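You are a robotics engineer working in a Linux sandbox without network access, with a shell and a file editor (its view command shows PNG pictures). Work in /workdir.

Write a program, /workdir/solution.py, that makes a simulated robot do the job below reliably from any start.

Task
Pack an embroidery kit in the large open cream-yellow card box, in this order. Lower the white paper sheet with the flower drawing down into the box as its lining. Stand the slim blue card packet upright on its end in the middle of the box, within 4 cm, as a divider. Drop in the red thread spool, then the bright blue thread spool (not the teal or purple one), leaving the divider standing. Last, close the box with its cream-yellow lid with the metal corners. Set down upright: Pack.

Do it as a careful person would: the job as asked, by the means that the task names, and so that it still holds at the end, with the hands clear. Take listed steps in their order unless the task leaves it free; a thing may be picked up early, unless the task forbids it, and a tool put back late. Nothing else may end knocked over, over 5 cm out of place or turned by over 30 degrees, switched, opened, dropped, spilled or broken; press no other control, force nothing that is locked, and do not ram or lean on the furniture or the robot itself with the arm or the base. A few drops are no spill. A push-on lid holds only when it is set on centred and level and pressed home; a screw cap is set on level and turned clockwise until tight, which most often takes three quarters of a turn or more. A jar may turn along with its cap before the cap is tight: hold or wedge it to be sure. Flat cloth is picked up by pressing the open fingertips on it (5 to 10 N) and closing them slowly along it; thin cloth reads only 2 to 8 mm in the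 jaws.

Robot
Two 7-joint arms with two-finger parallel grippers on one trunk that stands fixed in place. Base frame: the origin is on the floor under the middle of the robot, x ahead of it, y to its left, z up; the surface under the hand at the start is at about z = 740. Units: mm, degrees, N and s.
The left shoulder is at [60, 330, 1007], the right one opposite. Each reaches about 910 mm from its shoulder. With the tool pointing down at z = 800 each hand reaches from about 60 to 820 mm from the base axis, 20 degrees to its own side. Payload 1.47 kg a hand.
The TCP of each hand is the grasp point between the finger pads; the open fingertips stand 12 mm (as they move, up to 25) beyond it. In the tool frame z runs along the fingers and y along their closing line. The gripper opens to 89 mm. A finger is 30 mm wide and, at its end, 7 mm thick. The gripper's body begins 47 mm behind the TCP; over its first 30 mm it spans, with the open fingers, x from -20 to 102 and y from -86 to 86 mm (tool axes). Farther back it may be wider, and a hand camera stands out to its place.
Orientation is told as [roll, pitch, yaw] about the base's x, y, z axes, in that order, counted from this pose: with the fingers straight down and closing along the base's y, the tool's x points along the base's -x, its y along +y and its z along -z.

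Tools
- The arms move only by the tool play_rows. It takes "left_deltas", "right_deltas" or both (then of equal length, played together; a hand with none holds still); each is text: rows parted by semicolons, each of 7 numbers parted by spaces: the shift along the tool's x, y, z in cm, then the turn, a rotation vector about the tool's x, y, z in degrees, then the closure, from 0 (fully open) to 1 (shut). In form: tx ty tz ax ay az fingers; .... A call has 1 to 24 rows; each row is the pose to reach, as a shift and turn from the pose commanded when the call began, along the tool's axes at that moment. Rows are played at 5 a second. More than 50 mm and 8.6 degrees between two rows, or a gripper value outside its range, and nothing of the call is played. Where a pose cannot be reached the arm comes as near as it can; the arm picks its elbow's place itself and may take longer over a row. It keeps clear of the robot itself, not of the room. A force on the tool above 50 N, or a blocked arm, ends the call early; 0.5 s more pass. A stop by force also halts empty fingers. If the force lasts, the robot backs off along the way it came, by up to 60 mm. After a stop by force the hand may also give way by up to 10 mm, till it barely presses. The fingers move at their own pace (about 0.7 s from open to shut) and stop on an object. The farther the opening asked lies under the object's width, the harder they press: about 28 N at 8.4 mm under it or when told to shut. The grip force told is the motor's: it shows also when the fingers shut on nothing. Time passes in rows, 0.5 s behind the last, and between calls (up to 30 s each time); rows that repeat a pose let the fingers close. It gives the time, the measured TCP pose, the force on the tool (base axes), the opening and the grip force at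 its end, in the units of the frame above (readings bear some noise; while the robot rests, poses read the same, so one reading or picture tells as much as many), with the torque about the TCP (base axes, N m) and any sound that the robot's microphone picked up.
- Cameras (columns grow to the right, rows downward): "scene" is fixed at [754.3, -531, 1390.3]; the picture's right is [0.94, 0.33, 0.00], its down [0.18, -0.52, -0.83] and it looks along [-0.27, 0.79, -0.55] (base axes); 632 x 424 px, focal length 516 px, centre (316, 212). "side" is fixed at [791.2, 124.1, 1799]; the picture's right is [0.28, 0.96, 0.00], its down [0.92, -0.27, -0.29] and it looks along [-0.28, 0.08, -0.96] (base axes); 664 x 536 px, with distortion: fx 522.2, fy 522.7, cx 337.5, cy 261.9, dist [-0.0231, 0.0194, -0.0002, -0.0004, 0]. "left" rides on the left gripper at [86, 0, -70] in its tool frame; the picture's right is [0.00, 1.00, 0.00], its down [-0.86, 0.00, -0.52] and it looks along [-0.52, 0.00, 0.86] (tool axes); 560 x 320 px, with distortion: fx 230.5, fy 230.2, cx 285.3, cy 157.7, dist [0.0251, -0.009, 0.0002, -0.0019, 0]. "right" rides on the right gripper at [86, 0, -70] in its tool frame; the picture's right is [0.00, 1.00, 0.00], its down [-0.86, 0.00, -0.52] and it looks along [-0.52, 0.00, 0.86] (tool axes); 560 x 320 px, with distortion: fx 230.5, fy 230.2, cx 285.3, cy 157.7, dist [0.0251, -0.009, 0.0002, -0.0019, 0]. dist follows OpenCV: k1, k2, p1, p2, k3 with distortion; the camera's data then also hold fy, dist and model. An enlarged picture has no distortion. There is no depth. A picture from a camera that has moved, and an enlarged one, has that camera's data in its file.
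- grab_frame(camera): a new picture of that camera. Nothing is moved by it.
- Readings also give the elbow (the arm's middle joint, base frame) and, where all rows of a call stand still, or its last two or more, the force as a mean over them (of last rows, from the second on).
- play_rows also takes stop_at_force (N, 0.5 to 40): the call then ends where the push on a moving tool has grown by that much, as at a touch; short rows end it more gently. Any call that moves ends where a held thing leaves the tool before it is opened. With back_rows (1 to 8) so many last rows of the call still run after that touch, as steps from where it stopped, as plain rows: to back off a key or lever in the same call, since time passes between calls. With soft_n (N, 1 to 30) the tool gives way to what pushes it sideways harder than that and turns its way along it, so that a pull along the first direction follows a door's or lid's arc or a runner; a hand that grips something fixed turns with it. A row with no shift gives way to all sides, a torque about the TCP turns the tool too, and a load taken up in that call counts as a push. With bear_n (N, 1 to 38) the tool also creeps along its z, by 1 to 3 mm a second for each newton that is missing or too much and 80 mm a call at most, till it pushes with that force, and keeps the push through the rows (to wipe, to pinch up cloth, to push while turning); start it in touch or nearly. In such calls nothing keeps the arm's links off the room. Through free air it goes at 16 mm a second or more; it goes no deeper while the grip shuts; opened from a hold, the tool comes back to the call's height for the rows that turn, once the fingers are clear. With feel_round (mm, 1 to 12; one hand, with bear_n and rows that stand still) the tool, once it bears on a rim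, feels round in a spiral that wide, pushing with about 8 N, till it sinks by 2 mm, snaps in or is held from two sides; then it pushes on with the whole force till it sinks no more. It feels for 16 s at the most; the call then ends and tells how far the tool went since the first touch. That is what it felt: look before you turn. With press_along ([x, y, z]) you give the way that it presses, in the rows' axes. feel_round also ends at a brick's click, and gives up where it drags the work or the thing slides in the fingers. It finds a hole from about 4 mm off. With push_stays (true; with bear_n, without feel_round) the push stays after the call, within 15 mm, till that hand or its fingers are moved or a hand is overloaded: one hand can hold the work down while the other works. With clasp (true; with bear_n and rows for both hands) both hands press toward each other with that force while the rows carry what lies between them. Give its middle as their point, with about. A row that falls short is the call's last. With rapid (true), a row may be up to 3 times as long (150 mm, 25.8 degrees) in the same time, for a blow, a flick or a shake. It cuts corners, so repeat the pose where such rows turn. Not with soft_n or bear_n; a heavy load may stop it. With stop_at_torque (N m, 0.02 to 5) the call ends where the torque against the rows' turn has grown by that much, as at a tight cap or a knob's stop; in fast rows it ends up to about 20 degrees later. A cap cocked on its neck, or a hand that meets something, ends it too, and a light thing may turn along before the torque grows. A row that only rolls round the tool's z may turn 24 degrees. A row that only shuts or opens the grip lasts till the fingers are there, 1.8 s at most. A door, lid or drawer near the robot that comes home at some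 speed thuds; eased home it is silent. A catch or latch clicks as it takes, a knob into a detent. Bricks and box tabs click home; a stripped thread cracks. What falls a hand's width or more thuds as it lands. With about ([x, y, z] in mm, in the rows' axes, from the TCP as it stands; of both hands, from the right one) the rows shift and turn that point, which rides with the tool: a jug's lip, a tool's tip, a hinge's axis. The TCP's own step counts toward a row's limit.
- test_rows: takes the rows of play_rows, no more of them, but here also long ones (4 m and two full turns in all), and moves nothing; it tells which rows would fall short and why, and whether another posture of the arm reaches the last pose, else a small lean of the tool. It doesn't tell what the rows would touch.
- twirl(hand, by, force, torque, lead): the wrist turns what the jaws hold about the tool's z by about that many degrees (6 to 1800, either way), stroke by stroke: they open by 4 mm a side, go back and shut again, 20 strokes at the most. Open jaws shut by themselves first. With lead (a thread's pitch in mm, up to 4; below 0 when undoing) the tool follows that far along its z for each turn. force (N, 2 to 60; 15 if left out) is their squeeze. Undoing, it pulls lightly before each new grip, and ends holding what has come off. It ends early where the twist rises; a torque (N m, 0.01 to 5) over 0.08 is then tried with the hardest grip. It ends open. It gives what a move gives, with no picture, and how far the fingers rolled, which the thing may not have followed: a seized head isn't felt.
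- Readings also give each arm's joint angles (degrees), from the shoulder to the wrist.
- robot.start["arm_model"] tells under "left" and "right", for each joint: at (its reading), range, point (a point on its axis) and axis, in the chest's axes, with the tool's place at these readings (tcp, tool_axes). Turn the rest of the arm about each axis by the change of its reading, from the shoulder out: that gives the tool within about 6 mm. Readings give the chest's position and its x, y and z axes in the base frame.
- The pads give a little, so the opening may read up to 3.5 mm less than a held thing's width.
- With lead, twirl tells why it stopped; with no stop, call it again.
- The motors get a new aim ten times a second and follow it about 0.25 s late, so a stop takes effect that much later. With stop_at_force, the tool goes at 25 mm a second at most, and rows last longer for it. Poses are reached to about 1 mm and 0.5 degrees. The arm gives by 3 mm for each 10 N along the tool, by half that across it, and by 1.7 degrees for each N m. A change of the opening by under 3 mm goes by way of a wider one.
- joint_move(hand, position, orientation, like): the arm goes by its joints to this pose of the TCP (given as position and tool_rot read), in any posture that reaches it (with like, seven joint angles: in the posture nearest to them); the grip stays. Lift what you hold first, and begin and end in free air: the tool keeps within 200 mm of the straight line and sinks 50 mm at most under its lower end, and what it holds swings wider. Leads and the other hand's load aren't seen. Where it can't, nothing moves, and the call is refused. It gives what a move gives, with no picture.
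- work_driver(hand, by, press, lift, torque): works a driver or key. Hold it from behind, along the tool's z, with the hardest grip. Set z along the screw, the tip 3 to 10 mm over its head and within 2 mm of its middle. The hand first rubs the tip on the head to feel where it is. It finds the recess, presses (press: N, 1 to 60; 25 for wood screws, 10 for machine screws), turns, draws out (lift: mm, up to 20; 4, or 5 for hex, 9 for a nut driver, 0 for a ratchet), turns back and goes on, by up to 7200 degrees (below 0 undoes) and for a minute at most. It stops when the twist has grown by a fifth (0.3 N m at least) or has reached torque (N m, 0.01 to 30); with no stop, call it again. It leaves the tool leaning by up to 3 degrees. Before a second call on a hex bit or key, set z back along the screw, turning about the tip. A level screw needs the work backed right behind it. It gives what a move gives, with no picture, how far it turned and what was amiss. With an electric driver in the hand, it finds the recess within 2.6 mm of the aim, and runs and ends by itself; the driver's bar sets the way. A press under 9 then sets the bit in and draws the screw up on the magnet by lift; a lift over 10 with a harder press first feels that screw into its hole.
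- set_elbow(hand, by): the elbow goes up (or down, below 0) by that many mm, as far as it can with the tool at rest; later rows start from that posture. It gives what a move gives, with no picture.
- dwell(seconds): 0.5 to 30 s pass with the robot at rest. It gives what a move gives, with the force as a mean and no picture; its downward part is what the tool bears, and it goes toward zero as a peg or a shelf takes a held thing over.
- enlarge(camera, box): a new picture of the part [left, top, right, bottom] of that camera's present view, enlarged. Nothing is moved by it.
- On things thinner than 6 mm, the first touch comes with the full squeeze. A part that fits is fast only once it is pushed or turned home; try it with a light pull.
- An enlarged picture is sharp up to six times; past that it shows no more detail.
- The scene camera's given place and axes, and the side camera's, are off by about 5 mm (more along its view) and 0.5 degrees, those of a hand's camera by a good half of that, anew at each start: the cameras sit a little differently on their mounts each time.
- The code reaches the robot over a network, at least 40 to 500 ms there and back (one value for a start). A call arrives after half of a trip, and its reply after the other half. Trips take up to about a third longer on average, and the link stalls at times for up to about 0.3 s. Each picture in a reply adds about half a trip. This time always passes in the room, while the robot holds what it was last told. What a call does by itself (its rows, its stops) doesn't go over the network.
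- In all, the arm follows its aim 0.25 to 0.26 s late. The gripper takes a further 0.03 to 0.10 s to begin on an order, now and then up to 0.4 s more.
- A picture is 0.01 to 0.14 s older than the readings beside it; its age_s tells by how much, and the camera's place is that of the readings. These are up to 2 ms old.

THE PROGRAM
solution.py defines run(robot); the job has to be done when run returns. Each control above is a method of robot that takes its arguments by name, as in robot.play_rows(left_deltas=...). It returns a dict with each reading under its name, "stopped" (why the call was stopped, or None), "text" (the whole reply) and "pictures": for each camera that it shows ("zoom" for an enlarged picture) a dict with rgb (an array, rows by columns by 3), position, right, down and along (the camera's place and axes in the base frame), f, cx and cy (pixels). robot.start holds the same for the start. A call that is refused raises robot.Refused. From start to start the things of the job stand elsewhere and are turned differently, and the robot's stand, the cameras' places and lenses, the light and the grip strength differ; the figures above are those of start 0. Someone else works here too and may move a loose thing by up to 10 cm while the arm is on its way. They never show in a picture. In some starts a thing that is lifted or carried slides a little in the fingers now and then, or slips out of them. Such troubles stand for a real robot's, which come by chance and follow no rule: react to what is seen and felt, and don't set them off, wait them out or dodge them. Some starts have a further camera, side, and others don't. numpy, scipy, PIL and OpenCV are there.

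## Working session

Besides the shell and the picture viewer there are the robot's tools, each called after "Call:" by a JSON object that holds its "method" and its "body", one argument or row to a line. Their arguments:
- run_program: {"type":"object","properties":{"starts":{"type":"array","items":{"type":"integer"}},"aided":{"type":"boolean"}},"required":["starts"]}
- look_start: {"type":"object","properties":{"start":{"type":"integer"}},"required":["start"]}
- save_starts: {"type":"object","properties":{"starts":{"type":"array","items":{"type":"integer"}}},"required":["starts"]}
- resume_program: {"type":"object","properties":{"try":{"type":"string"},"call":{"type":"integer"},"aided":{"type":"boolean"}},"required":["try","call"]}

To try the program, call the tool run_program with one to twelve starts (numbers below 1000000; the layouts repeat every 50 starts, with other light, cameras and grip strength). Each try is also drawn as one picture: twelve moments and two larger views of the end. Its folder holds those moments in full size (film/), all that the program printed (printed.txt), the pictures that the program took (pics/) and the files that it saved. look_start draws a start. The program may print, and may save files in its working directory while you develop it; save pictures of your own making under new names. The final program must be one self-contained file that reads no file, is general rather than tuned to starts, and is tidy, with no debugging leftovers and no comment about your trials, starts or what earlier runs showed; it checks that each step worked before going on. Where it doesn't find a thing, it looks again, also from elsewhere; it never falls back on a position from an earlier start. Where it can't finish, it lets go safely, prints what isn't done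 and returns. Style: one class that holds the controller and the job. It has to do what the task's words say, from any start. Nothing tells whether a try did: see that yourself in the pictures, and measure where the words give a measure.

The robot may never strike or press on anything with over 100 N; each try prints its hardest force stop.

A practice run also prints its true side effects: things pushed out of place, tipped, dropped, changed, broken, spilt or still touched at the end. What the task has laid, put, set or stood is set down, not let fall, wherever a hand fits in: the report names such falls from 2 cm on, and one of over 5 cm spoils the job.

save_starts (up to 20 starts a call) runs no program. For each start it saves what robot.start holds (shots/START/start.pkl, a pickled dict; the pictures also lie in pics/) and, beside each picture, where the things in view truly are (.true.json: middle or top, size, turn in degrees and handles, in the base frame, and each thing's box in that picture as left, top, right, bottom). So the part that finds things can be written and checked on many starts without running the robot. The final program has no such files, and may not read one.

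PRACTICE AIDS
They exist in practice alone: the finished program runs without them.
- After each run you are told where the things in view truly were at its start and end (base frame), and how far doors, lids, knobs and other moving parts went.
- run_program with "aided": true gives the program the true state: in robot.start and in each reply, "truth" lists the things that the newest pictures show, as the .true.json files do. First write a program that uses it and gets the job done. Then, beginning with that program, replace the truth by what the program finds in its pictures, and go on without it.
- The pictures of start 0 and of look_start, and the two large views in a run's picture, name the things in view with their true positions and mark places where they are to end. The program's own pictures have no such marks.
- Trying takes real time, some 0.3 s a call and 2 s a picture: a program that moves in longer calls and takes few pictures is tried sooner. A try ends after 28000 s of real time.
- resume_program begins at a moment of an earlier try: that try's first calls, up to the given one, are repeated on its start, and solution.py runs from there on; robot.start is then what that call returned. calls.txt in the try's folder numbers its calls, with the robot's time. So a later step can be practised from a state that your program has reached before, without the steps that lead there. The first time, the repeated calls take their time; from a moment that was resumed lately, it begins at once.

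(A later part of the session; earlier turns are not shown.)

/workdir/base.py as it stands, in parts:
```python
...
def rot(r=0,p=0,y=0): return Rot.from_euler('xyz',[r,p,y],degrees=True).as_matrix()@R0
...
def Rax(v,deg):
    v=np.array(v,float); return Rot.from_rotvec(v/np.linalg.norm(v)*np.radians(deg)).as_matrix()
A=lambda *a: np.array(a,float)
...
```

```bash
cd /workdir && cat exp8.py && cat exp6.py && cat summ.py && python3 summ.py | head -60; nproc; free -g
```

```text
def run(robot):
    b=B(robot); sid=start_id(robot)
    err={0:(3,-3,0.7),2:(-3,3,-0.7),9:(3,3,0.7),10:(-3,-3,-0.7),18:(0,0,0),39:(2,-2,0.5)}[sid]
    log=open('log.txt','w')
    lid=b.truth['cream storage box lid']; bx=b.truth['cream storage box']
    L=np.array(lid['centre']); Bx=np.array(bx['centre'])+A(err[0],err[1],0); by=bx['yaw']+err[2]
    H=('left','right')
    def st(tag):
        s=b.st
        print(tag,s['t'],*[(s[h+'_position'],s[h+'_ft_force'],s[h+'_joint angles'][3],s[h+'_joint angles'][6]) for h in H],(b.rep['stopped'] or '')[:60],file=log,flush=True)
    def tr():
        b.pic('scene'); t=b.truth['cream storage box lid']; u=b.truth['cream storage box']; print('   lid',t['centre'],t['yaw'],t['tilt'],t['foot_top_z'],'box',u['centre'],u['yaw'],u['tilt'],file=log,flush=True)
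    turn=(by+45)%180-45
    cross=turn>45
    n0=0 if cross else 90   # direction of the left hand from the middle
    half=119 if cross else 153.5
    tilt=20 if cross else 30; off=-30
    u=lambda a:A(np.cos(np.radians(a)),np.sin(np.radians(a)),0)
    def hand(h,gap,dz=0):
        a=n0 if h=='left' else n0+180
        R=lean(tilt,a+180,a)
        c=L*A(1,1,0)+u(a)*(half+gap)+u(n0-90)*off+A(0,0,838+dz)
        return (c-R@A(15,0,12),R,0.0)
    b.move({h:hand(h,20,150) for h in H}); st('above')
    b.move({h:hand(h,10,30) for h in H},hold=1); st('beside')
    b.move({h:hand(h,4) for h in H},hold=1,step=10); st('beside')
    b.move({h:(None,None,None) for h in H},n=6,bear_n=12,clasp=True); st('clasp')
    tr(); L=np.array(b.truth['cream storage box lid']['centre'])*A(1,1,0)+A(0,0,819)
    mid=(b.pose('left')[0]+b.pose('right')[0])/2; n=u(n0); L=L+n*((mid-L)@n)
    rel={h:(b.pose(h)[0]-L,b.pose(h)[1]) for h in H}
    cur=[L,np.eye(3)]
    def carry(p,Q,step=20,astep=4,**kw):
        p0,Q0=cur; N=int(np.ceil(max(np.linalg.norm(p-p0)/step,np.degrees(Rot.from_matrix(Q@Q0.T).magnitude())/astep,1)))
        sl=Slerp([0,1],Rot.from_matrix([Q0,Q]))
        way=[(p0+(p-p0)*k/N,sl(k/N).as_matrix()) for k in range(1,N+1)]
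        for i in range(0,N,24):
            a={h+'_deltas':b.rows(h,[(pp+QQ@rel[h][0],QQ@rel[h][1],0) for pp,QQ in way[i:i+24]]) for h in H}
            b.upd(robot.play_rows(**a,bear_n=12,clasp=True,**kw))
            if b.rep['stopped']: break
        cur[:]=[p,Q]
    carry(L+A(0,0,75),np.eye(3),step=12); st('lift')
    Q=Rax([0,0,1],turn); T=A(Bx[0],Bx[1],864)
    carry(T+A(0,0,30),Q); st('over'); tr()
    sx=Q@A(1,0,0); sy=Q@A(0,1,0)
    sx*=np.sign(sx@A(1,1,0)); sy*=np.sign(sy@A(1,1,0))
    out=sx+sy; corner=sx*119+sy*153.5
    down=sx/119+sy/153.5; down/=np.linalg.norm(down)
    ang=np.degrees(14/(corner@down)); Qt=Rax(np.cross([0,0,1],down),ang)@Q
    carry(T+out*8+A(0,0,22),Qt,step=5,astep=1); st('tilt'); tr()
    try: carry(T+out*8+A(0,0,3),Qt,step=3,stop_at_force=5)
    except robot.Refused as e: print('refused',e,file=log); carry(T+out*8+A(0,0,3),Qt,step=3)
    st('dip'); tr()
    carry(T-out*6+A(0,0,3),Qt,step=2); st('nest'); tr()
    carry(T-out*5.5+A(0,0,-11),Q,step=1.5,astep=.5); st('level'); tr()
    carry(T-out*5.5+A(0,0,-30),Q,step=3); st('down'); tr()
    b.move({h:(b.pose(h)[0]+Q@u(n0)*20*sg,None,None) for h,sg in zip(H,(1,-1))},step=4); st('open'); tr()
    b.move({h:(b.pose(h)[0]+A(-50,0,100),None,None) for h in H}); tr()
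def ext(gap): return np.interp(gap,[0,20,36,45,54,62,70,80,89],[25,25,24.4,23.5,22.3,20.8,18.8,15.8,12.2])
def run(robot):
    b=B(robot); h='left'; sid=start_id(robot)
    yaw,gap1,gap2,F={0:(184,56,34,8),1:(184,50,34,8),2:(94,62,34,8),3:(94,56,34,8),4:(184,56,34,8),5:(184,50,34,8),6:(94,62,34,8),8:(94,56,34,8)}[sid]
    print('start',sid,yaw,gap1,gap2,F)
    sh=np.array(b.truth['pattern sheet']['centre'])
    def state(tag):
        b.pic('left',tag); t=b.truth['pattern sheet']; c=np.array(t['corners']); print(tag,t['centre'],'len',np.round(np.linalg.norm(c-np.roll(c,-1,0),axis=1)),'top',t['top_z'],'open',b.st['left_opening'],'cz',c[:,2],b.st['left_position']); 
        return np.r_[c.mean(0)[:2],740]
    b.go(h,sh+A(0,0,200),rot(0,0,yaw))
    b.go(h,sh+A(0,0,30),rot(0,0,yaw),g=0.0); b.go(h,sh+A(0,0,20),rot(0,0,yaw),hold=1); 
    b.go(h,sh+A(0,0,0),rot(0,0,yaw),stop_at_force=3,step=3)
    b.go(h,None,None,0.0,n=2,bear_n=F)
    p,R=b.pose(h)
    rows=[(p+A(0,0,ext(g)-ext(89)),R,1-g/89) for g in np.linspace(89,gap1,11)[1:]]
    b.upd(robot.play_rows(left_deltas=b.rows(h,rows),bear_n=F)); b.grip[h]=1-gap1/89; print(b.st['left_mean force'] if 'left_mean force' in b.st else '',b.F(h))
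    state('closed')
    p,R=b.pose(h)
    rows=[(p+A(0,0,dz),R,1-(gap1+(gap2-gap1)*k)/89) for dz,k in ((3,0),(6,0),(10,0.1),(14,0.25),(19,0.4),(24,0.55),(30,0.7),(36,0.85),(45,1),(60,1),(80,1))]
    b.upd(robot.play_rows(left_deltas=b.rows(h,rows))); b.grip[h]=1-gap2/89
    state('lift')
    b.go(h,p+A(0,0,200),step=20)
    b.go(h,p+A(0,60,200),rot(0,0,yaw-40),step=20); b.go(h,p+A(0,0,200),rot(0,0,yaw),step=20); state('swung')
    b.go(h,p+A(0,0,40),step=20)
    b.go(h,p+A(0,0,10),None,0.0,n=8)
    b.go(h,sh+A(0,0,100)); sh=state('after')
import pickle,json,glob,os
import numpy as np
for s in range(50):
    if not os.path.exists(f'shots/{s}'): continue
    d=pickle.load(open(f'shots/{s}/start.pkl','rb'))
    T={}
    for f in glob.glob(f'shots/{s}/pics/*.true.json'):
        for t in json.load(open(f))['things']:
            if 'top' in t: continue
            T[t['name']]=t
    f=lambda n:(tuple(int(v) for v in T[n]['centre'][:2]),T[n].get('yaw')) if n in T else None
    print(s,'side' in d['pictures'],'box',f('cream storage box'),'lid',f('cream storage box lid'),'pack',f('bead pack'),'sheet',f('pattern sheet')[0],'sp',f('thread spool'),T['cream storage box']['foot_top_z'])
0 True box ((740, 220), 0.0) lid ((430, 0), 0.0) pack ((566, 535), 170.0) sheet (480, 300) sp ((450, 530), -105.0) [740.0, 864.0]
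1 True box ((729, 134), 13.0) lid ((430, -50), 0.0) pack ((428, 536), 161.0) sheet (480, 250) sp ((450, 480), -105.0) [740.0, 864.0]
2 True box ((741, 58), -1.0) lid ((430, -100), 0.0) pack ((493, 566), 110.0) sheet (480, 200) sp ((450, 430), -105.0) [740.0, 864.0]
3 True box ((694, 172), -6.0) lid ((380, 0), 0.0) pack ((317, 538), 60.0) sheet (430, 300) sp ((400, 530), -105.0) [740.0, 864.0]
4 True box ((660, 212), -176.0) lid ((380, 0), 0.0) pack ((490, 554), -163.0) sheet (430, 300) sp ((400, 530), -105.0) [740.0, 864.0]
5 True box ((755, 142), -176.0) lid ((430, -50), 0.0) pack ((660, 473), 117.0) sheet (480, 250) sp ((450, 480), -105.0) [740.0, 864.0]
6 True box ((710, 131), -179.0) lid ((380, -50), 0.0) pack ((480, 507), -162.0) sheet (430, 250) sp ((400, 480), -105.0) [740.0, 864.0]
7 True box ((740, 170), 0.0) lid ((430, -50), 0.0) pack ((561, 188), -39.0) sheet (480, 250) sp ((450, 480), -105.0) [740.0, 864.0]
8 True box ((636, 159), 177.0) lid ((330, 0), 0.0) pack ((586, 497), -71.0) sheet (380, 300) sp ((350, 530), -105.0) [740.0, 864.0]
9 True box ((679, 151), 95.0) lid ((380, -100), 0.0) pack ((424, 570), -133.0) sheet (430, 200) sp ((400, 430), -105.0) [740.0, 864.0]
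10 True box ((769, 189), 180.0) lid ((430, -50), 0.0) pack ((600, 477), -110.0) sheet (480, 250) sp ((450, 480), -105.0) [740.0, 864.0]
11 True box ((690, 170), 0.0) lid ((380, -50), 0.0) pack ((524, 502), -145.0) sheet (430, 250) sp ((400, 480), -105.0) [740.0, 864.0]
12 True box ((690, 170), 0.0) lid ((380, -50), 0.0) pack ((565, 494), -44.0) sheet (430, 250) sp ((400, 480), -105.0) [740.0, 864.0]
13 True box ((690, 174), 3.0) lid ((380, 0), 0.0) pack ((630, 545), 127.0) sheet (430, 300) sp ((400, 530), -105.0) [740.0, 864.0]
14 True box ((725, 139), 2.0) lid ((380, -50), 0.0) pack ((542, 355), -104.0) sheet (430, 250) sp ((400, 480), -105.0) [740.0, 864.0]
15 True box ((667, 220), -176.0) lid ((330, 0), 0.0) pack ((360, 642), 152.0) sheet (380, 300) sp ((350, 530), -105.0) [740.0, 864.0]
16 True box ((690, 120), 0.0) lid ((380, -100), 0.0) pack ((583, 391), -175.0) sheet (430, 200) sp ((400, 430), -105.0) [740.0, 864.0]
17 True box ((669, 181), -1.0) lid ((380, -50), 0.0) pack ((630, 438), -158.0) sheet (430, 250) sp ((400, 480), -105.0) [740.0, 864.0]
18 True box ((697, 152), -86.0) lid ((380, 0), 0.0) pack ((313, 512), -2.0) sheet (430, 300) sp ((400, 530), -105.0) [740.0, 864.0]
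19 True box ((687, 123), 89.0) lid ((380, -50), 0.0) pack ((656, 317), 34.0) sheet (430, 250) sp ((400, 480), -105.0) [740.0, 864.0]
20 True box ((748, 153), 12.0) lid ((430, -50), 0.0) pack ((661, 373), 170.0) sheet (480, 250) sp ((450, 480), -105.0) [740.0, 864.0]
21 True box ((625, 132), -169.0) lid ((330, -50), 0.0) pack ((401, 616), 103.0) sheet (380, 250) sp ((350, 480), -105.0) [740.0, 864.0]
22 True box ((698, 75), 168.0) lid ((380, -100), 0.0) pack ((502, 465), -144.0) sheet (430, 200) sp ((400, 430), -105.0) [740.0, 864.0]
23 True box ((639, 251), 88.0) lid ((330, 0), 0.0) pack ((302, 361), 106.0) sheet (380, 300) sp ((350, 530), -105.0) [740.0, 864.0]
24 True box ((690, 170), 0.0) lid ((380, -50), 0.0) pack ((519, 483), -117.0) sheet (430, 250) sp ((400, 480), -105.0) [740.0, 864.0]
25 True box ((631, 185), 85.0) lid ((330, 0), 0.0) pack ((465, 464), -135.0) sheet (380, 300) sp ((350, 530), -105.0) [740.0, 864.0]
26 True box ((740, 170), 0.0) lid ((430, -50), 0.0) pack ((415, 545), 114.0) sheet (480, 250) sp ((450, 480), -105.0) [740.0, 864.0]
27 True box ((740, 120), 0.0) lid ((430, -100), 0.0) pack ((519, 537), -45.0) sheet (480, 200) sp ((450, 430), -105.0) [740.0, 864.0]
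28 True box ((640, 170), 0.0) lid ((330, -50), 0.0) pack ((269, 490), -36.0) sheet (380, 250) sp ((350, 480), -105.0) [740.0, 864.0]
29 True box ((740, 220), 0.0) lid ((430, 0), 0.0) pack ((642, 439), -141.0) sheet (480, 300) sp ((450, 530), -105.0) [740.0, 864.0]
30 True box ((690, 120), 0.0) lid ((380, -100), 0.0) pack ((545, 195), 89.0) sheet (430, 200) sp ((400, 430), -105.0) [740.0, 864.0]
31 True box ((693, 194), 96.0) lid ((380, 0), 0.0) pack ((341, 510), -95.0) sheet (430, 300) sp ((400, 530), -105.0) [740.0, 864.0]
32 True box ((661, 222), 175.0) lid ((380, 0), 0.0) pack ((573, 502), -92.0) sheet (430, 300) sp ((400, 530), -105.0) [740.0, 864.0]
33 True box ((690, 121), -97.0) lid ((380, -50), 0.0) pack ((601, 440), 35.0) sheet (430, 250) sp ((400, 480), -105.0) [740.0, 864.0]
34 True box ((666, 186), -176.0) lid ((330, 0), 0.0) pack ((438, 657), 4.0) sheet (380, 300) sp ((350, 530), -105.0) [740.0, 864.0]
35 True box ((611, 161), 4.0) lid ((330, -50), 0.0) pack ((432, 576), 69.0) sheet (380, 250) sp ((350, 480), -105.0) [740.0, 864.0]
36 True box ((722, 145), 179.0) lid ((430, -50), 0.0) pack ((542, 538), -124.0) sheet (480, 250) sp ((450, 480), -105.0) [740.0, 864.0]
37 True box ((655, 189), 166.0) lid ((330, 0), 0.0) pack ((533, 474), 121.0) sheet (380, 300) sp ((350, 530), -105.0) [740.0, 864.0]
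38 True box ((740, 170), 0.0) lid ((430, -50), 0.0) pack ((584, 254), 164.0) sheet (480, 250) sp ((450, 480), -105.0) [740.0, 864.0]
39 True box ((679, 150), 162.0) lid ((380, -50), 0.0) pack ((652, 388), 68.0) sheet (430, 250) sp ((400, 480), -105.0) [740.0, 864.0]
2
               total        used        free      shared  buff/cache   available
Mem:               3           0           3           0           0           3
Swap:              0           0           0
```

View /workdir/start0/pics/000_scene.png

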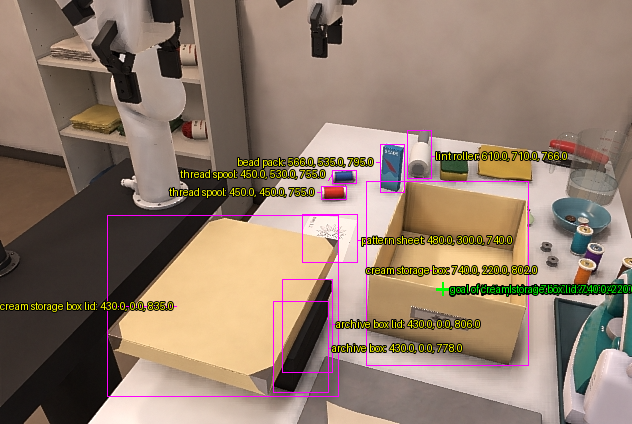

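View /workdir/start0/pics/000_side.png

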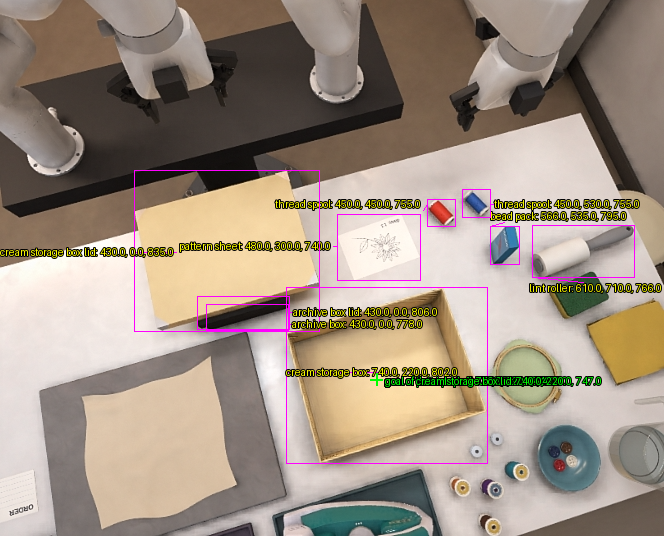

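```bash
cd /workdir && python3 -c "
import json
d=json.load(open('shots/0/pics/000_side.true.json'))
for t in d['things']: print(t)
"; ls runs; ls runs/010_start2 runs/010_start2/pics | head -60; cat runs/010_start2/log.txt; cat runs/010_start9/log.txt
```

```text
{'name': 'pattern sheet', 'centre': [480.0, 300.0, 740.0], 'corners': [[538.0, 230.0, 740.0], [527.0, 377.0, 740.0], [422.0, 370.0, 740.0], [433.0, 222.0, 740.0]], 'top_z': 741.0, 'box': [337, 214, 420, 280]}
{'name': 'cream storage box', 'centre': [740.0, 220.0, 802.0], 'size': [230.0, 299.0, 124.0], 'yaw': 0.0, 'tilt': 0, 'foot_top_z': [740.0, 864.0], 'box': [286, 287, 487, 463]}
{'name': 'bead pack', 'centre': [566.0, 535.0, 795.0], 'size': [44.0, 20.0, 110.0], 'yaw': 170.0, 'tilt': 0, 'foot_top_z': [740.0, 850.0], 'box': [490, 226, 519, 264]}
{'name': 'cream storage box', 'top': [740.0, 220.0, 744.0], 'size': [218.0, 287.0], 'yaw': 0.0}
{'name': 'thread spool', 'centre': [450.0, 450.0, 755.0], 'size': [30.0, 30.0, 56.0], 'yaw': -105.0, 'tilt': 90, 'foot_top_z': [740.0, 770.0], 'box': [427, 199, 455, 226]}
{'name': 'thread spool', 'centre': [450.0, 530.0, 755.0], 'size': [30.0, 30.0, 56.0], 'yaw': -105.0, 'tilt': 90, 'foot_top_z': [740.0, 770.0], 'box': [462, 189, 490, 217]}
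{'name': 'cream storage box lid', 'centre': [430.0, 0.0, 835.0], 'size': [238.0, 307.0, 32.0], 'yaw': 0.0, 'tilt': 0, 'foot_top_z': [819.0, 851.0], 'box': [134, 170, 319, 331]}
{'name': 'archive box lid', 'centre': [430.0, 0.0, 806.0], 'size': [260.0, 175.0, 26.0], 'yaw': 0.0, 'tilt': 0, 'foot_top_z': [793.0, 819.0], 'box': [197, 296, 289, 329]}
{'name': 'archive box', 'centre': [430.0, 0.0, 778.0], 'size': [252.0, 167.0, 76.0], 'yaw': 0.0, 'tilt': 0, 'foot_top_z': [740.0, 816.0], 'box': [206, 304, 288, 330]}
{'name': 'lint roller', 'centre': [610.0, 710.0, 766.0], 'size': [217.0, 51.0, 51.0], 'yaw': -85.0, 'tilt': 0, 'foot_top_z': [740.0, 791.0], 'handles': [[605.0, 766.0, 766.0]], 'box': [532, 225, 634, 277]}
003_start0
004_start0
005_start2
006_start2
007_start2
008_start0
008_start1
008_start2
008_start3
008_start4
008_start5
008_start6
008_start8
009_start0
010_start10
010_start2
010_start9
runs/010_start2:
calls.txt
film
film.png
log.txt
m01_scene.pkl
m01_scene.png
m02_scene.pkl
m02_scene.png
m03_scene.pkl
m03_scene.png
m04_scene.pkl
m04_scene.png
m05_scene.pkl
m05_scene.png
m06_scene.pkl
m06_scene.png
m07_scene.pkl
m07_scene.png
m08_scene.pkl
m08_scene.png
m09_scene.pkl
m09_scene.png
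pics
printed.txt
solution.py

runs/010_start2/pics:
000_left.json
000_left.png
000_right.json
000_right.png
000_scene.json
000_scene.png
000_side.json
000_side.png
008_scene.json
008_scene.png
012_scene.json
012_scene.png
014_scene.json
014_scene.png
016_scene.json
016_scene.png
018_scene.json
018_scene.png
020_scene.json
020_scene.png
022_scene.json
022_scene.png
024_scene.json
024_scene.png
026_scene.json
026_scene.png
above 9.2 ([400.8, 92.7, 992.0], [0.2, 0.0, 0.3], 138.9, -87.9) ([400.0, -292.1, 991.9], [0.2, -0.3, -0.1], 138.8, -108.5) 
beside 11.2 ([397.1, 82.8, 870.0], [-0.1, 0.7, 0.0], 146.7, -102.9) ([401.1, -283.1, 872.0], [0.6, -1.1, -0.2], 149.5, -121.2) 
beside 13.1 ([401.3, 76.4, 840.7], [-0.1, -1.1, 0.6], 145.8, -108.2) ([398.4, -275.9, 840.3], [0.3, 0.2, -0.1], 151.0, -125.1) 
clasp 15.2 ([402.5, 72.9, 840.5], [0.8, 12.1, 1.1], 145.2, -107.2) ([400.5, -271.8, 840.5], [0.2, -11.3, -0.4], 150.9, -124.5) 
   lid [431.0, -99.0, 836.0] 0.0 0 [819.0, 852.0] box [741.0, 58.0, 802.0] -1.0 0
lift 18.2 ([402.5, 73.0, 914.7], [-0.3, 11.5, 0.3], 143.1, -94.0) ([399.7, -271.8, 915.3], [1.0, -11.4, -0.2], 147.2, -113.1) 
over 22.7 ([714.8, 233.8, 916.5], [0.3, 11.6, -0.9], 68.4, -104.2) ([703.1, -110.5, 916.1], [-0.2, -10.5, -0.6], 73.2, -93.4) 
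   lid [739.0, 61.0, 911.0] -2.0 0 [894.0, 927.0] box [741.0, 58.0, 802.0] -1.0 0
tilt 25.3 ([724.4, 242.7, 900.8], [0.7, 12.0, -2.3], 58.8, -102.9) ([712.2, -101.0, 917.8], [0.5, -12.4, -0.2], 62.1, -87.4) 
   lid [748.0, 70.0, 902.0] -2.0 5 [869.0, 934.0] box [741.0, 58.0, 802.0] -1.0 0
dip 28.3 ([723.2, 242.8, 881.8], [0.4, 12.9, -1.6], 60.9, -104.0) ([712.0, -101.2, 897.9], [-1.8, -12.6, -0.6], 63.5, -88.2) 
   lid [747.0, 70.0, 882.0] -2.0 5 [851.0, 914.0] box [741.0, 58.0, 802.0] -1.0 0
nest 31.9 ([710.2, 229.3, 882.1], [1.9, 11.4, -0.6], 67.5, -104.8) ([699.2, -114.5, 897.8], [-0.3, -11.8, 0.8], 70.5, -90.8) 
   lid [734.0, 56.0, 883.0] -2.0 5 [851.0, 914.0] box [734.0, 56.0, 802.0] -1.0 0
level 35.5 ([709.1, 228.8, 875.4], [0.7, 12.6, -0.4], 73.2, -106.6) ([695.8, -115.3, 874.0], [-1.7, -12.8, -1.2], 78.9, -96.5) 
   lid [733.0, 56.0, 868.0] -2.0 2 [848.0, 888.0] box [733.0, 55.0, 802.0] -2.0 0
down 38.5 ([709.4, 228.4, 857.3], [1.2, 12.1, 0.3], 75.5, -108.4) ([697.7, -116.2, 857.5], [0.5, -11.4, 0.8], 79.5, -98.3) 
   lid [734.0, 55.0, 852.0] -2.0 0 [835.0, 868.0] box [733.0, 55.0, 802.0] -2.0 0
open 41.1 ([708.8, 235.9, 855.8], [0.0, 0.2, -0.4], 74.8, -109.2) ([693.3, -124.8, 856.4], [0.1, 0.0, -0.4], 80.9, -99.6) 
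   lid [732.0, 54.0, 851.0] -2.0 0 [835.0, 867.0] box [733.0, 55.0, 802.0] -2.0 0
   lid [732.0, 54.0, 851.0] -2.0 0 [835.0, 867.0] box [733.0, 55.0, 802.0] -2.0 0
above 12.1 ([531.7, -53.9, 999.0], [-0.5, -0.6, -1.1], 22.0, -136.4) ([226.2, -69.3, 996.0], [-0.4, -0.3, 0.9], 150.2, 42.6) 
beside 13.9 ([527.6, -71.2, 875.7], [0.2, 0.2, -0.8], 54.5, -157.0) ([230.3, -68.6, 872.7], [1.1, 1.5, 0.0], 164.0, 50.1) 
beside 15.8 ([519.9, -69.8, 843.5], [-0.1, -0.1, -1.0], 61.4, -159.0) ([241.7, -70.2, 846.1], [-0.7, 0.4, 0.4], 165.5, 51.9) 
clasp 17.8 ([519.5, -66.3, 846.0], [12.4, -0.8, -0.3], 64.0, -159.2) ([245.6, -69.4, 846.2], [-11.3, 1.4, 0.2], 165.2, 50.9) 
   lid [383.0, -98.0, 837.0] 0.0 1 [819.0, 854.0] box [679.0, 151.0, 802.0] 95.0 0
lift 20.4 ([519.8, -67.0, 919.2], [11.4, -0.8, 0.6], 55.2, -156.2) ([245.8, -69.5, 920.1], [-11.5, 1.0, -0.1], 159.1, 46.4) 
over 26.1 ([611.1, 214.1, 919.6], [-0.3, 0.4, 0.4], 100.5, -109.8) ([685.1, 77.0, 923.2], [-0.6, 0.9, 0.9], 32.0, -66.1) 
   lid [444.0, -42.0, 858.0] 19.0 11 [819.0, 896.0] box [679.0, 151.0, 802.0] 95.0 0
```

```bash
cd /workdir && cat > t2.py <<'EOF'
import glob,pickle,numpy as np
from base import *
UP=A(0,0,1)
def posture(sh,p,R):
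    z=R[:,2]; rel=p-247*z-sh; axis=rel/np.linalg.norm(rel)
    for _ in range(5):
        e=axis-(axis@z)*z; e/=np.linalg.norm(e)
        w=rel-76*e; d=np.linalg.norm(w); u=w/d
        ang=np.arccos(np.clip((351.2**2+d*d-297.7**2)/(2*351.2*d),-1,1))+np.radians(12.75)
        dn=(UP@u)*u-UP; dn/=np.linalg.norm(dn)
        axis=u*np.cos(ang)+dn*np.sin(ang)
    return d,np.degrees(np.arctan2(e@R[:,1],e@R[:,0])),np.degrees(np.arccos(axis@z))
seen=set()
for f in sorted(glob.glob('runs/*/m*.pkl')):
    p,st,tr=pickle.load(open(f,'rb'))
    for h,sh in (('left',A(60,330,1007)),('right',A(60,-330,1007))):
        k=(h,)+tuple(np.round(np.array(st[h+'_position'])/80))+tuple(np.round(np.array(st[h+'_tool_rot'])/20))
        if k in seen or st[h+'_position'][2]>1050: continue
        seen.add(k)
        if len(seen)%2: continue
        print(f[5:15],h[0],np.round(st[h+'_position']),np.round(st[h+'_tool_rot']),np.round(posture(sh,np.array(st[h+'_position']),rot(*st[h+'_tool_rot']))),np.round(st[h+'_joint angles']))
d=pickle.load(open('shots/0/start.pkl','rb')); print(d['arm_model']['left']['range'],d['arm_model']['left']['point'],d['arm_model']['right']['range'])
for s in range(0,40):
    d=pickle.load(open(f'shots/{s}/start.pkl','rb')); c=d['pictures']['scene']; print(s,np.round(c['position']).astype(int),np.round(c['along'],1),int(c['f']),'L',np.round(d['left_position']).astype(int),'R',np.round(d['right_position']).astype(int))
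EOF
python3 t2.py
```

```text
003_start0 l [482. 301. 762.] [ 0. -0.  4.] [ 346. -172.   27.] [-113.  -30.  120.  136.   46.   37.  156.]
004_start0 l [740. 220. 967.] [ 0. -0.  0.] [ 646. -170.   91.] [-156.  -70.   95.   28.   76.  105.  176.]
004_start0 l [ 542.  320. 1046.] [-0. -0.  0.] [ 495. -179.   76.] [-141.  -98.   33.   96.   96.  148.  131.]
005_start2 l [481. 200. 864.] [   0.    0. -176.] [378.  21.  45.] [-20.   3.  37. 132.  -3.  45.  23.]
005_start2 l [483. 200. 756.] [   0.    0. -176.] [366.  21.  28.] [-13.  20.  29. 134. -20.  29.  36.]
005_start2 l [482. 190. 766.] [   0.    0. -176.] [369.  22.  29.] [-11.  19.  28. 134. -17.  31.  35.]
006_start2 l [523. 218. 765.] [  -0.    0. -176.] [399.  18.  31.] [-13.  23.  26. 127. -19.  33.  32.]
008_start0 l [483. 300. 763.] [  -0.    0. -176.] [347.   9.  27.] [-27.  16.  30. 138. -17.  28.  21.]
008_start2 l [482. 200. 762.] [ 0.  0. 94.] [366. -69.  28.] [ -2.  18.  18. 135. -11.  29. -60.]
008_start2 l [482. 200. 962.] [ 0. -0. 94.] [418. -69.  62.] [ -4.  -5.  20. 123.   2.  62. -71.]
008_start3 l [433. 299. 763.] [-0.  0. 94.] [298. -81.  24.] [ 13.   7.  -8. 149.   2.  24. -83.]
008_start4 l [432. 300. 763.] [   0.    0. -176.] [296.   9.  24.] [ -9.   7.  13. 149.  -4.  24.  12.]
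008_start4 l [431. 302. 841.] [  -0.   -0. -176.] [307.   8.  39.] [ -8.  -7.  12. 147.   2.  40.   7.]
008_start6 l [432. 250. 961.] [-0.  0. 94.] [364. -74.  61.] [-45. -28.  50. 134.  23.  66. -93.]
008_start8 l [380. 301. 840.] [-0.  0. 94.] [256. -81.  39.] [ -0. -17.   6. 158.   3.  39. -83.]
009_start0 r [ 400. -173.  839.] [  0.  30. -90.] [287. 117.  39.] [  36.   -7.  -23.  152.   47.   37. -115.]
009_start0 r [ 400. -173.  918.] [ -0.  30. -90.] [303. 104.  51.] [ 31. -20. -20. 149.  32.  47. -99.]
009_start0 r [711.  48. 917.] [ -0.  29. -90.] [637.  76.  68.] [ 27.  58. -12.  44.  40.  71. -79.]
009_start0 r [711.  28. 884.] [  0.  30. -90.] [624.  82.  63.] [ 26.  55. -10.  54.  41.  65. -85.]
009_start0 r [610.  28. 983.] [  0.  30. -90.] [556.  80.  59.] [ 34.  27. -12.  85.  38.  61. -82.]
010_start1 r [ 401. -222.  840.] [ -0.  30. -90.] [285. 121.  44.] [  59.  -14.  -55.  153.   31.   37. -111.]
010_start1 r [735.  14. 915.] [ -0.  29. -91.] [646.  76.  74.] [ 27.  67. -31.  30.  57.  81. -81.]
010_start1 l [744. 355. 892.] [ 4. 33. 91.] [ 649. -102.   97.] [ -14.   71.    6.   23.   26.   97. -101.]
010_start1 r [679.   1. 995.] [ -4.  28. -92.] [623.  74.  75.] [ 36.  48. -35.  53.  53.  84. -82.]
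010_start2 l [715. 234. 916.] [ 0. 30. 88.] [ 599. -103.   73.] [   2.   42.   -4.   68.   34.   74. -104.]
010_start2 l [724. 243. 901.] [ 4. 32. 90.] [ 617. -102.   79.] [  -1.   50.   -3.   59.   35.   80. -103.]
010_start2 r [ 693. -125.  856.] [ -0.  30. -92.] [568.  99.  57.] [  11.   41.   -3.   81.   38.   58. -100.]
010_start2 r [ 645. -125.  958.] [ -0.  30. -92.] [540.  94.  63.] [ 12.  25.  -3.  90.  35.  63. -95.]
010_start9 r [246. -69. 846.] [   0.   20. -180.] [221. -88.  33.] [ 16. -35.  56. 165.  20.  30.  51.]
010_start9 r [685.  77. 923.] [  0.  20. -85.] [647.  70.  78.] [ 23.  63.  16.  32.   4.  77. -66.]
[[-175.0, 175.0], [-116.0, 118.0], [-175.0, 175.0], [-3.0, 181.0], [-175.0, 175.0], [-95.0, 178.0], [-175.0, 175.0]] [[60.0, 330.0, 0.0], [60.0, 330.0, 0.0], [17.7, 232.4, 273.0], [61.6, 256.7, 288.5], [359.6, 438.9, 325.2], [359.6, 438.9, 325.2], [422.5, 481.5, 228.2]] [[-175.0, 175.0], [-116.0, 118.0], [-175.0, 175.0], [-3.0, 181.0], [-175.0, 175.0], [-95.0, 178.0], [-175.0, 175.0]]
0 [ 754 -531 1390] [-0.3  0.8 -0.6] 516 L [ 423  481 1085] R [ 318   34 1150]
1 [1034 -342 1502] [-0.6  0.4 -0.7] 409 L [ 343  311 1121] R [ 501  -27 1093]
2 [1074  471 1636] [-0.6 -0.3 -0.7] 577 L [ 355  297 1138] R [ 462  -22 1094]
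3 [ 680 -422 1558] [-0.2  0.7 -0.7] 443 L [ 352  477 1132] R [ 391   22 1133]
4 [ 755 -798 1606] [-0.2  0.8 -0.6] 582 L [ 356  533 1100] R [ 318   35 1178]
5 [1048 -182 1603] [-0.5  0.3 -0.8] 379 L [ 303  248 1180] R [ 463  -11 1088]
6 [ 827  844 1406] [-0.4 -0.7 -0.5] 526 L [ 397  456 1101] R [ 392   -5 1146]
7 [ 708  834 1477] [-0.2 -0.7 -0.7] 503 L [ 381  400 1169] R [ 388  -53 1078]
8 [ 339 -533 1427] [ 0.2  0.8 -0.6] 488 L [ 421  483 1078] R [ 317   46 1163]
9 [ 844 -496 1494] [-0.4  0.6 -0.6] 458 L [ 350  425 1144] R [ 392    1 1130]
10 [1029 -428 1427] [-0.6  0.6 -0.6] 419 L [ 424  512 1178] R [ 320  -21 1144]
11 [ 778 -427 1535] [-0.4  0.6 -0.7] 464 L [ 322  333 1134] R [ 392   -5 1169]
12 [1020  274 1642] [-0.6 -0.1 -0.8] 517 L [ 456  468 1099] R [ 391    1 1128]
13 [ 692  794 1583] [-0.2 -0.6 -0.8] 441 L [ 344  382 1139] R [ 463    3 1099]
14 [ 758  867 1406] [-0.3 -0.8 -0.5] 470 L [ 358  293 1132] R [ 390  -29 1184]
15 [ 629  887 1630] [-0.2 -0.6 -0.8] 488 L [ 327  466 1140] R [ 390   34 1084]
16 [ 740  639 1601] [-0.3 -0.5 -0.8] 542 L [ 310  240 1181] R [ 390  -37 1085]
17 [ 639 -451 1573] [-0.2  0.6 -0.7] 454 L [ 402  499 1112] R [ 391    8 1170]
18 [ 660  841 1561] [-0.2 -0.7 -0.7] 436 L [ 392  460 1078] R [ 320   22 1184]
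19 [ 638  783 1556] [-0.2 -0.6 -0.7] 489 L [ 344  309 1137] R [ 389  -48 1100]
20 [ 763  951 1875] [-0.2 -0.6 -0.8] 582 L [ 346  308 1141] R [ 461  -43 1128]
21 [ 883  734 1596] [-0.4 -0.5 -0.7] 540 L [ 400  513 1107] R [ 390   32 1102]
22 [ 680 -567 1520] [-0.2  0.7 -0.7] 484 L [ 355  297 1120] R [ 318  -34 1147]
23 [ 770 -660 1808] [-0.3  0.7 -0.7] 582 L [ 325  438 1159] R [ 389   42 1129]
24 [ 712  823 1474] [-0.3 -0.7 -0.6] 492 L [ 400  402 1169] R [ 318   39 1138]
25 [ 916 -111 1661] [-0.5  0.3 -0.8] 428 L [ 378  516 1121] R [ 391   10 1173]
26 [1061  193 1675] [-0.5 -0.  -0.8] 490 L [ 473  448 1089] R [ 391  -28 1079]
27 [ 771  758 1562] [-0.3 -0.6 -0.7] 417 L [ 360  292 1137] R [ 319  -28 1173]
28 [ 694 -449 1546] [-0.3  0.6 -0.7] 479 L [ 382  475 1090] R [ 320    9 1182]
29 [ 946  802 1450] [-0.5 -0.6 -0.6] 577 L [ 416  438 1118] R [ 462  -23 1100]
30 [ 860 -390 1578] [-0.4  0.5 -0.7] 432 L [ 309  241 1162] R [ 318  -43 1178]
31 [ 782 -385 1579] [-0.3  0.6 -0.7] 461 L [ 357  402 1142] R [ 318   40 1183]
32 [1066  473 1554] [-0.7 -0.2 -0.7] 540 L [ 365  554 1095] R [ 386   68 1126]
33 [1005   23 1683] [-0.5  0.1 -0.9] 419 L [ 377  450 1141] R [ 463   -4 1077]
34 [ 955 -389 1422] [-0.6  0.6 -0.6] 413 L [ 327  476 1161] R [ 318   42 1174]
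35 [ 900 -425 1416] [-0.6  0.6 -0.6] 425 L [ 357  532 1150] R [ 391   13 1128]
36 [ 585 -344 1658] [-0.1  0.5 -0.8] 399 L [ 314  340 1184] R [ 392   -9 1167]
37 [ 811  688 1624] [-0.4 -0.5 -0.8] 541 L [ 376  420 1087] R [ 391   22 1134]
38 [ 831 -425 1549] [-0.4  0.6 -0.7] 465 L [ 350  303 1147] R [ 389  -43 1087]
39 [1061 -505 1840] [-0.5  0.5 -0.8] 582 L [ 448  462 1086] R [ 319   29 1140]
```

```bash
cd /workdir && cat > t3.py <<'EOF'
import glob,pickle,json,numpy as np,itertools
from base import *
UP=A(0,0,1)
def posture(sh,p,R):
    z=R[:,2]; rel=p-247*z-sh; axis=rel/np.linalg.norm(rel)
    for _ in range(5):
        e=axis-(axis@z)*z; e/=np.linalg.norm(e)
        w=rel-76*e; d=np.linalg.norm(w); u=w/d
        ang=np.arccos(np.clip((351.2**2+d*d-297.7**2)/(2*351.2*d),-1,1))+np.radians(12.75)
        dn=(UP@u)*u-UP; dn/=np.linalg.norm(dn)
        axis=u*np.cos(ang)+dn*np.sin(ang)
    return d,np.degrees(np.arctan2(e@R[:,1],e@R[:,0])),np.degrees(np.arccos(axis@z))
Rz=lambda a:Rax([0,0,1],a)
tool=lambda h,t:Rz(h)@np.diag([1.,-1,-1])@Rax([0,1,0],t)
SH=(A(60,330,1007),A(60,-330,1007))
for L,Bx,by in (((380,-100),(679,151),95),((380,0),(697,152),94),((330,0),(639,251),88),((380,-50),(690,121),83),((380,0),(693,194),96),((430,-50),(769,189),0),((380,-50),(679,150),-18),((330,0),(636,159),-3)):
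    res=[]
    for a,off,turn,tilt,lead in itertools.product((0,90,180,270),(-45,-20,0,20,45),(by,by-180),(12,20,30),(1,2)):
        if abs(turn)>120: continue
        half=153.5 if a%180 else 119
        D=[];W=[];Bn=[]
        for k,z in [(0,819)]+[(k,890) for k in np.linspace(0,1,8)]+[(1,835)]:
            c=np.r_[A(*L)+(A(*Bx)-A(*L))*k,z]; Q=Rz(turn*min(1,k*lead))
            for sh,aa in zip(SH,(a,a+180)):
                R=tool(aa+180,tilt); p=Rz(aa)@A(half,0,19)+Rz(a)@A(0,off,0)-R@A(15,0,12)
                d,w,b=posture(sh,c+Q@p,Q@R); D.append(d);W.append(abs(w));Bn.append(b)
        cost=(max(max(D)-590,0)/8)**2+(max(270-min(D),0)/12)**2+(max(max(W)-130,0)/8)**2+(max(25-min(Bn),0)/4)**2+(off/30)**2
        res.append((round(cost,1),a,off,turn,tilt,lead,int(min(D)),int(max(D)),int(max(W)),int(min(Bn))))
    res.sort(); print(L,Bx,by)
    for t in (12,20,30):
        for r in [r for r in res if r[4]==t][:2]: print('   ',r)
EOF
python3 t3.py
```

```text
(380, -100) (679, 151) 95
    (np.float64(12.7), 0, 45, 95, 12, 1, 243, 600, 145, 34)
    (np.float64(12.7), 0, 45, 95, 12, 2, 243, 600, 145, 34)
    (np.float64(20.3), 180, 45, -85, 20, 1, 285, 587, 164, 26)
    (np.float64(20.3), 180, 45, -85, 20, 2, 269, 587, 164, 26)
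    (np.float64(39.4), 180, 45, -85, 30, 1, 241, 595, 165, 11)
    (np.float64(40.2), 180, 20, -85, 30, 2, 228, 597, 163, 12)
(380, 0) (697, 152) 94
    (np.float64(20.1), 0, 45, 94, 12, 1, 333, 614, 153, 36)
    (np.float64(20.1), 0, 45, 94, 12, 2, 313, 614, 153, 36)
    (np.float64(14.3), 0, 45, 94, 20, 1, 320, 600, 155, 26)
    (np.float64(14.3), 0, 45, 94, 20, 2, 282, 600, 155, 27)
    (np.float64(28.8), 0, 45, 94, 30, 1, 290, 599, 157, 10)
    (np.float64(31.7), 0, 20, 94, 30, 1, 275, 610, 155, 9)
(330, 0) (639, 251) 88
    (np.float64(11.6), 0, 45, 88, 12, 1, 320, 601, 151, 37)
    (np.float64(11.6), 0, 45, 88, 12, 2, 308, 601, 151, 37)
    (np.float64(9.5), 0, 20, 88, 20, 1, 293, 598, 152, 26)
    (np.float64(9.5), 0, 20, 88, 20, 2, 267, 598, 152, 26)
    (np.float64(21.8), 0, 0, 88, 30, 1, 272, 591, 153, 10)
    (np.float64(24.2), 0, 20, 88, 30, 1, 286, 575, 154, 9)
(380, -50) (690, 121) 83
    (np.float64(5.4), 0, 20, 83, 12, 1, 265, 588, 147, 34)
    (np.float64(5.4), 0, 20, 83, 12, 2, 265, 588, 147, 34)
    (np.float64(9.4), 0, 20, 83, 20, 1, 256, 600, 149, 26)
    (np.float64(9.7), 0, 45, 83, 20, 1, 279, 587, 151, 26)
    (np.float64(28.3), 180, 20, -97, 30, 2, 228, 590, 159, 18)
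    (np.float64(30.7), 180, 0, -97, 30, 2, 224, 603, 157, 19)
(380, 0) (693, 194) 96
    (np.float64(41.9), 0, 45, 96, 12, 1, 333, 634, 153, 36)
    (np.float64(41.9), 0, 45, 96, 12, 2, 316, 634, 153, 36)
    (np.float64(26.7), 0, 45, 96, 20, 1, 326, 620, 155, 26)
    (np.float64(26.7), 0, 45, 96, 20, 2, 286, 620, 155, 26)
    (np.float64(30.7), 0, 45, 96, 30, 1, 298, 605, 157, 10)
    (np.float64(31.6), 0, 45, 96, 30, 2, 244, 605, 157, 12)
(430, -50) (769, 189) 0
    (np.float64(96.8), 90, 45, 0, 12, 1, 268, 667, 101, 34)
    (np.float64(96.8), 90, 45, 0, 12, 2, 268, 667, 101, 34)
    (np.float64(62.5), 90, 45, 0, 20, 1, 266, 652, 106, 32)
    (np.float64(62.5), 90, 45, 0, 20, 2, 266, 652, 106, 32)
    (np.float64(35.1), 90, 45, 0, 30, 1, 269, 635, 121, 34)
    (np.float64(35.1), 90, 45, 0, 30, 2, 269, 635, 121, 34)
(380, -50) (679, 150) -18
    (np.float64(14.3), 90, 20, -18, 12, 1, 245, 614, 114, 33)
    (np.float64(14.3), 90, 20, -18, 12, 2, 245, 614, 114, 33)
    (np.float64(24.4), 90, 45, -18, 20, 1, 218, 604, 120, 30)
    (np.float64(24.4), 90, 45, -18, 20, 2, 218, 604, 120, 30)
    (np.float64(33.4), 90, 45, -18, 30, 1, 220, 619, 124, 29)
    (np.float64(33.4), 90, 45, -18, 30, 2, 220, 619, 124, 29)
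(330, 0) (636, 159) -3
    (np.float64(3.7), 90, -20, -3, 12, 1, 248, 585, 103, 35)
    (np.float64(3.7), 90, -20, -3, 12, 2, 248, 585, 103, 35)
    (np.float64(2.5), 90, -45, -3, 20, 1, 264, 590, 109, 35)
    (np.float64(2.5), 90, -45, -3, 20, 2, 264, 590, 109, 35)
    (np.float64(2.6), 90, -45, -3, 30, 1, 262, 589, 116, 39)
    (np.float64(2.6), 90, -45, -3, 30, 2, 262, 589, 116, 39)
```

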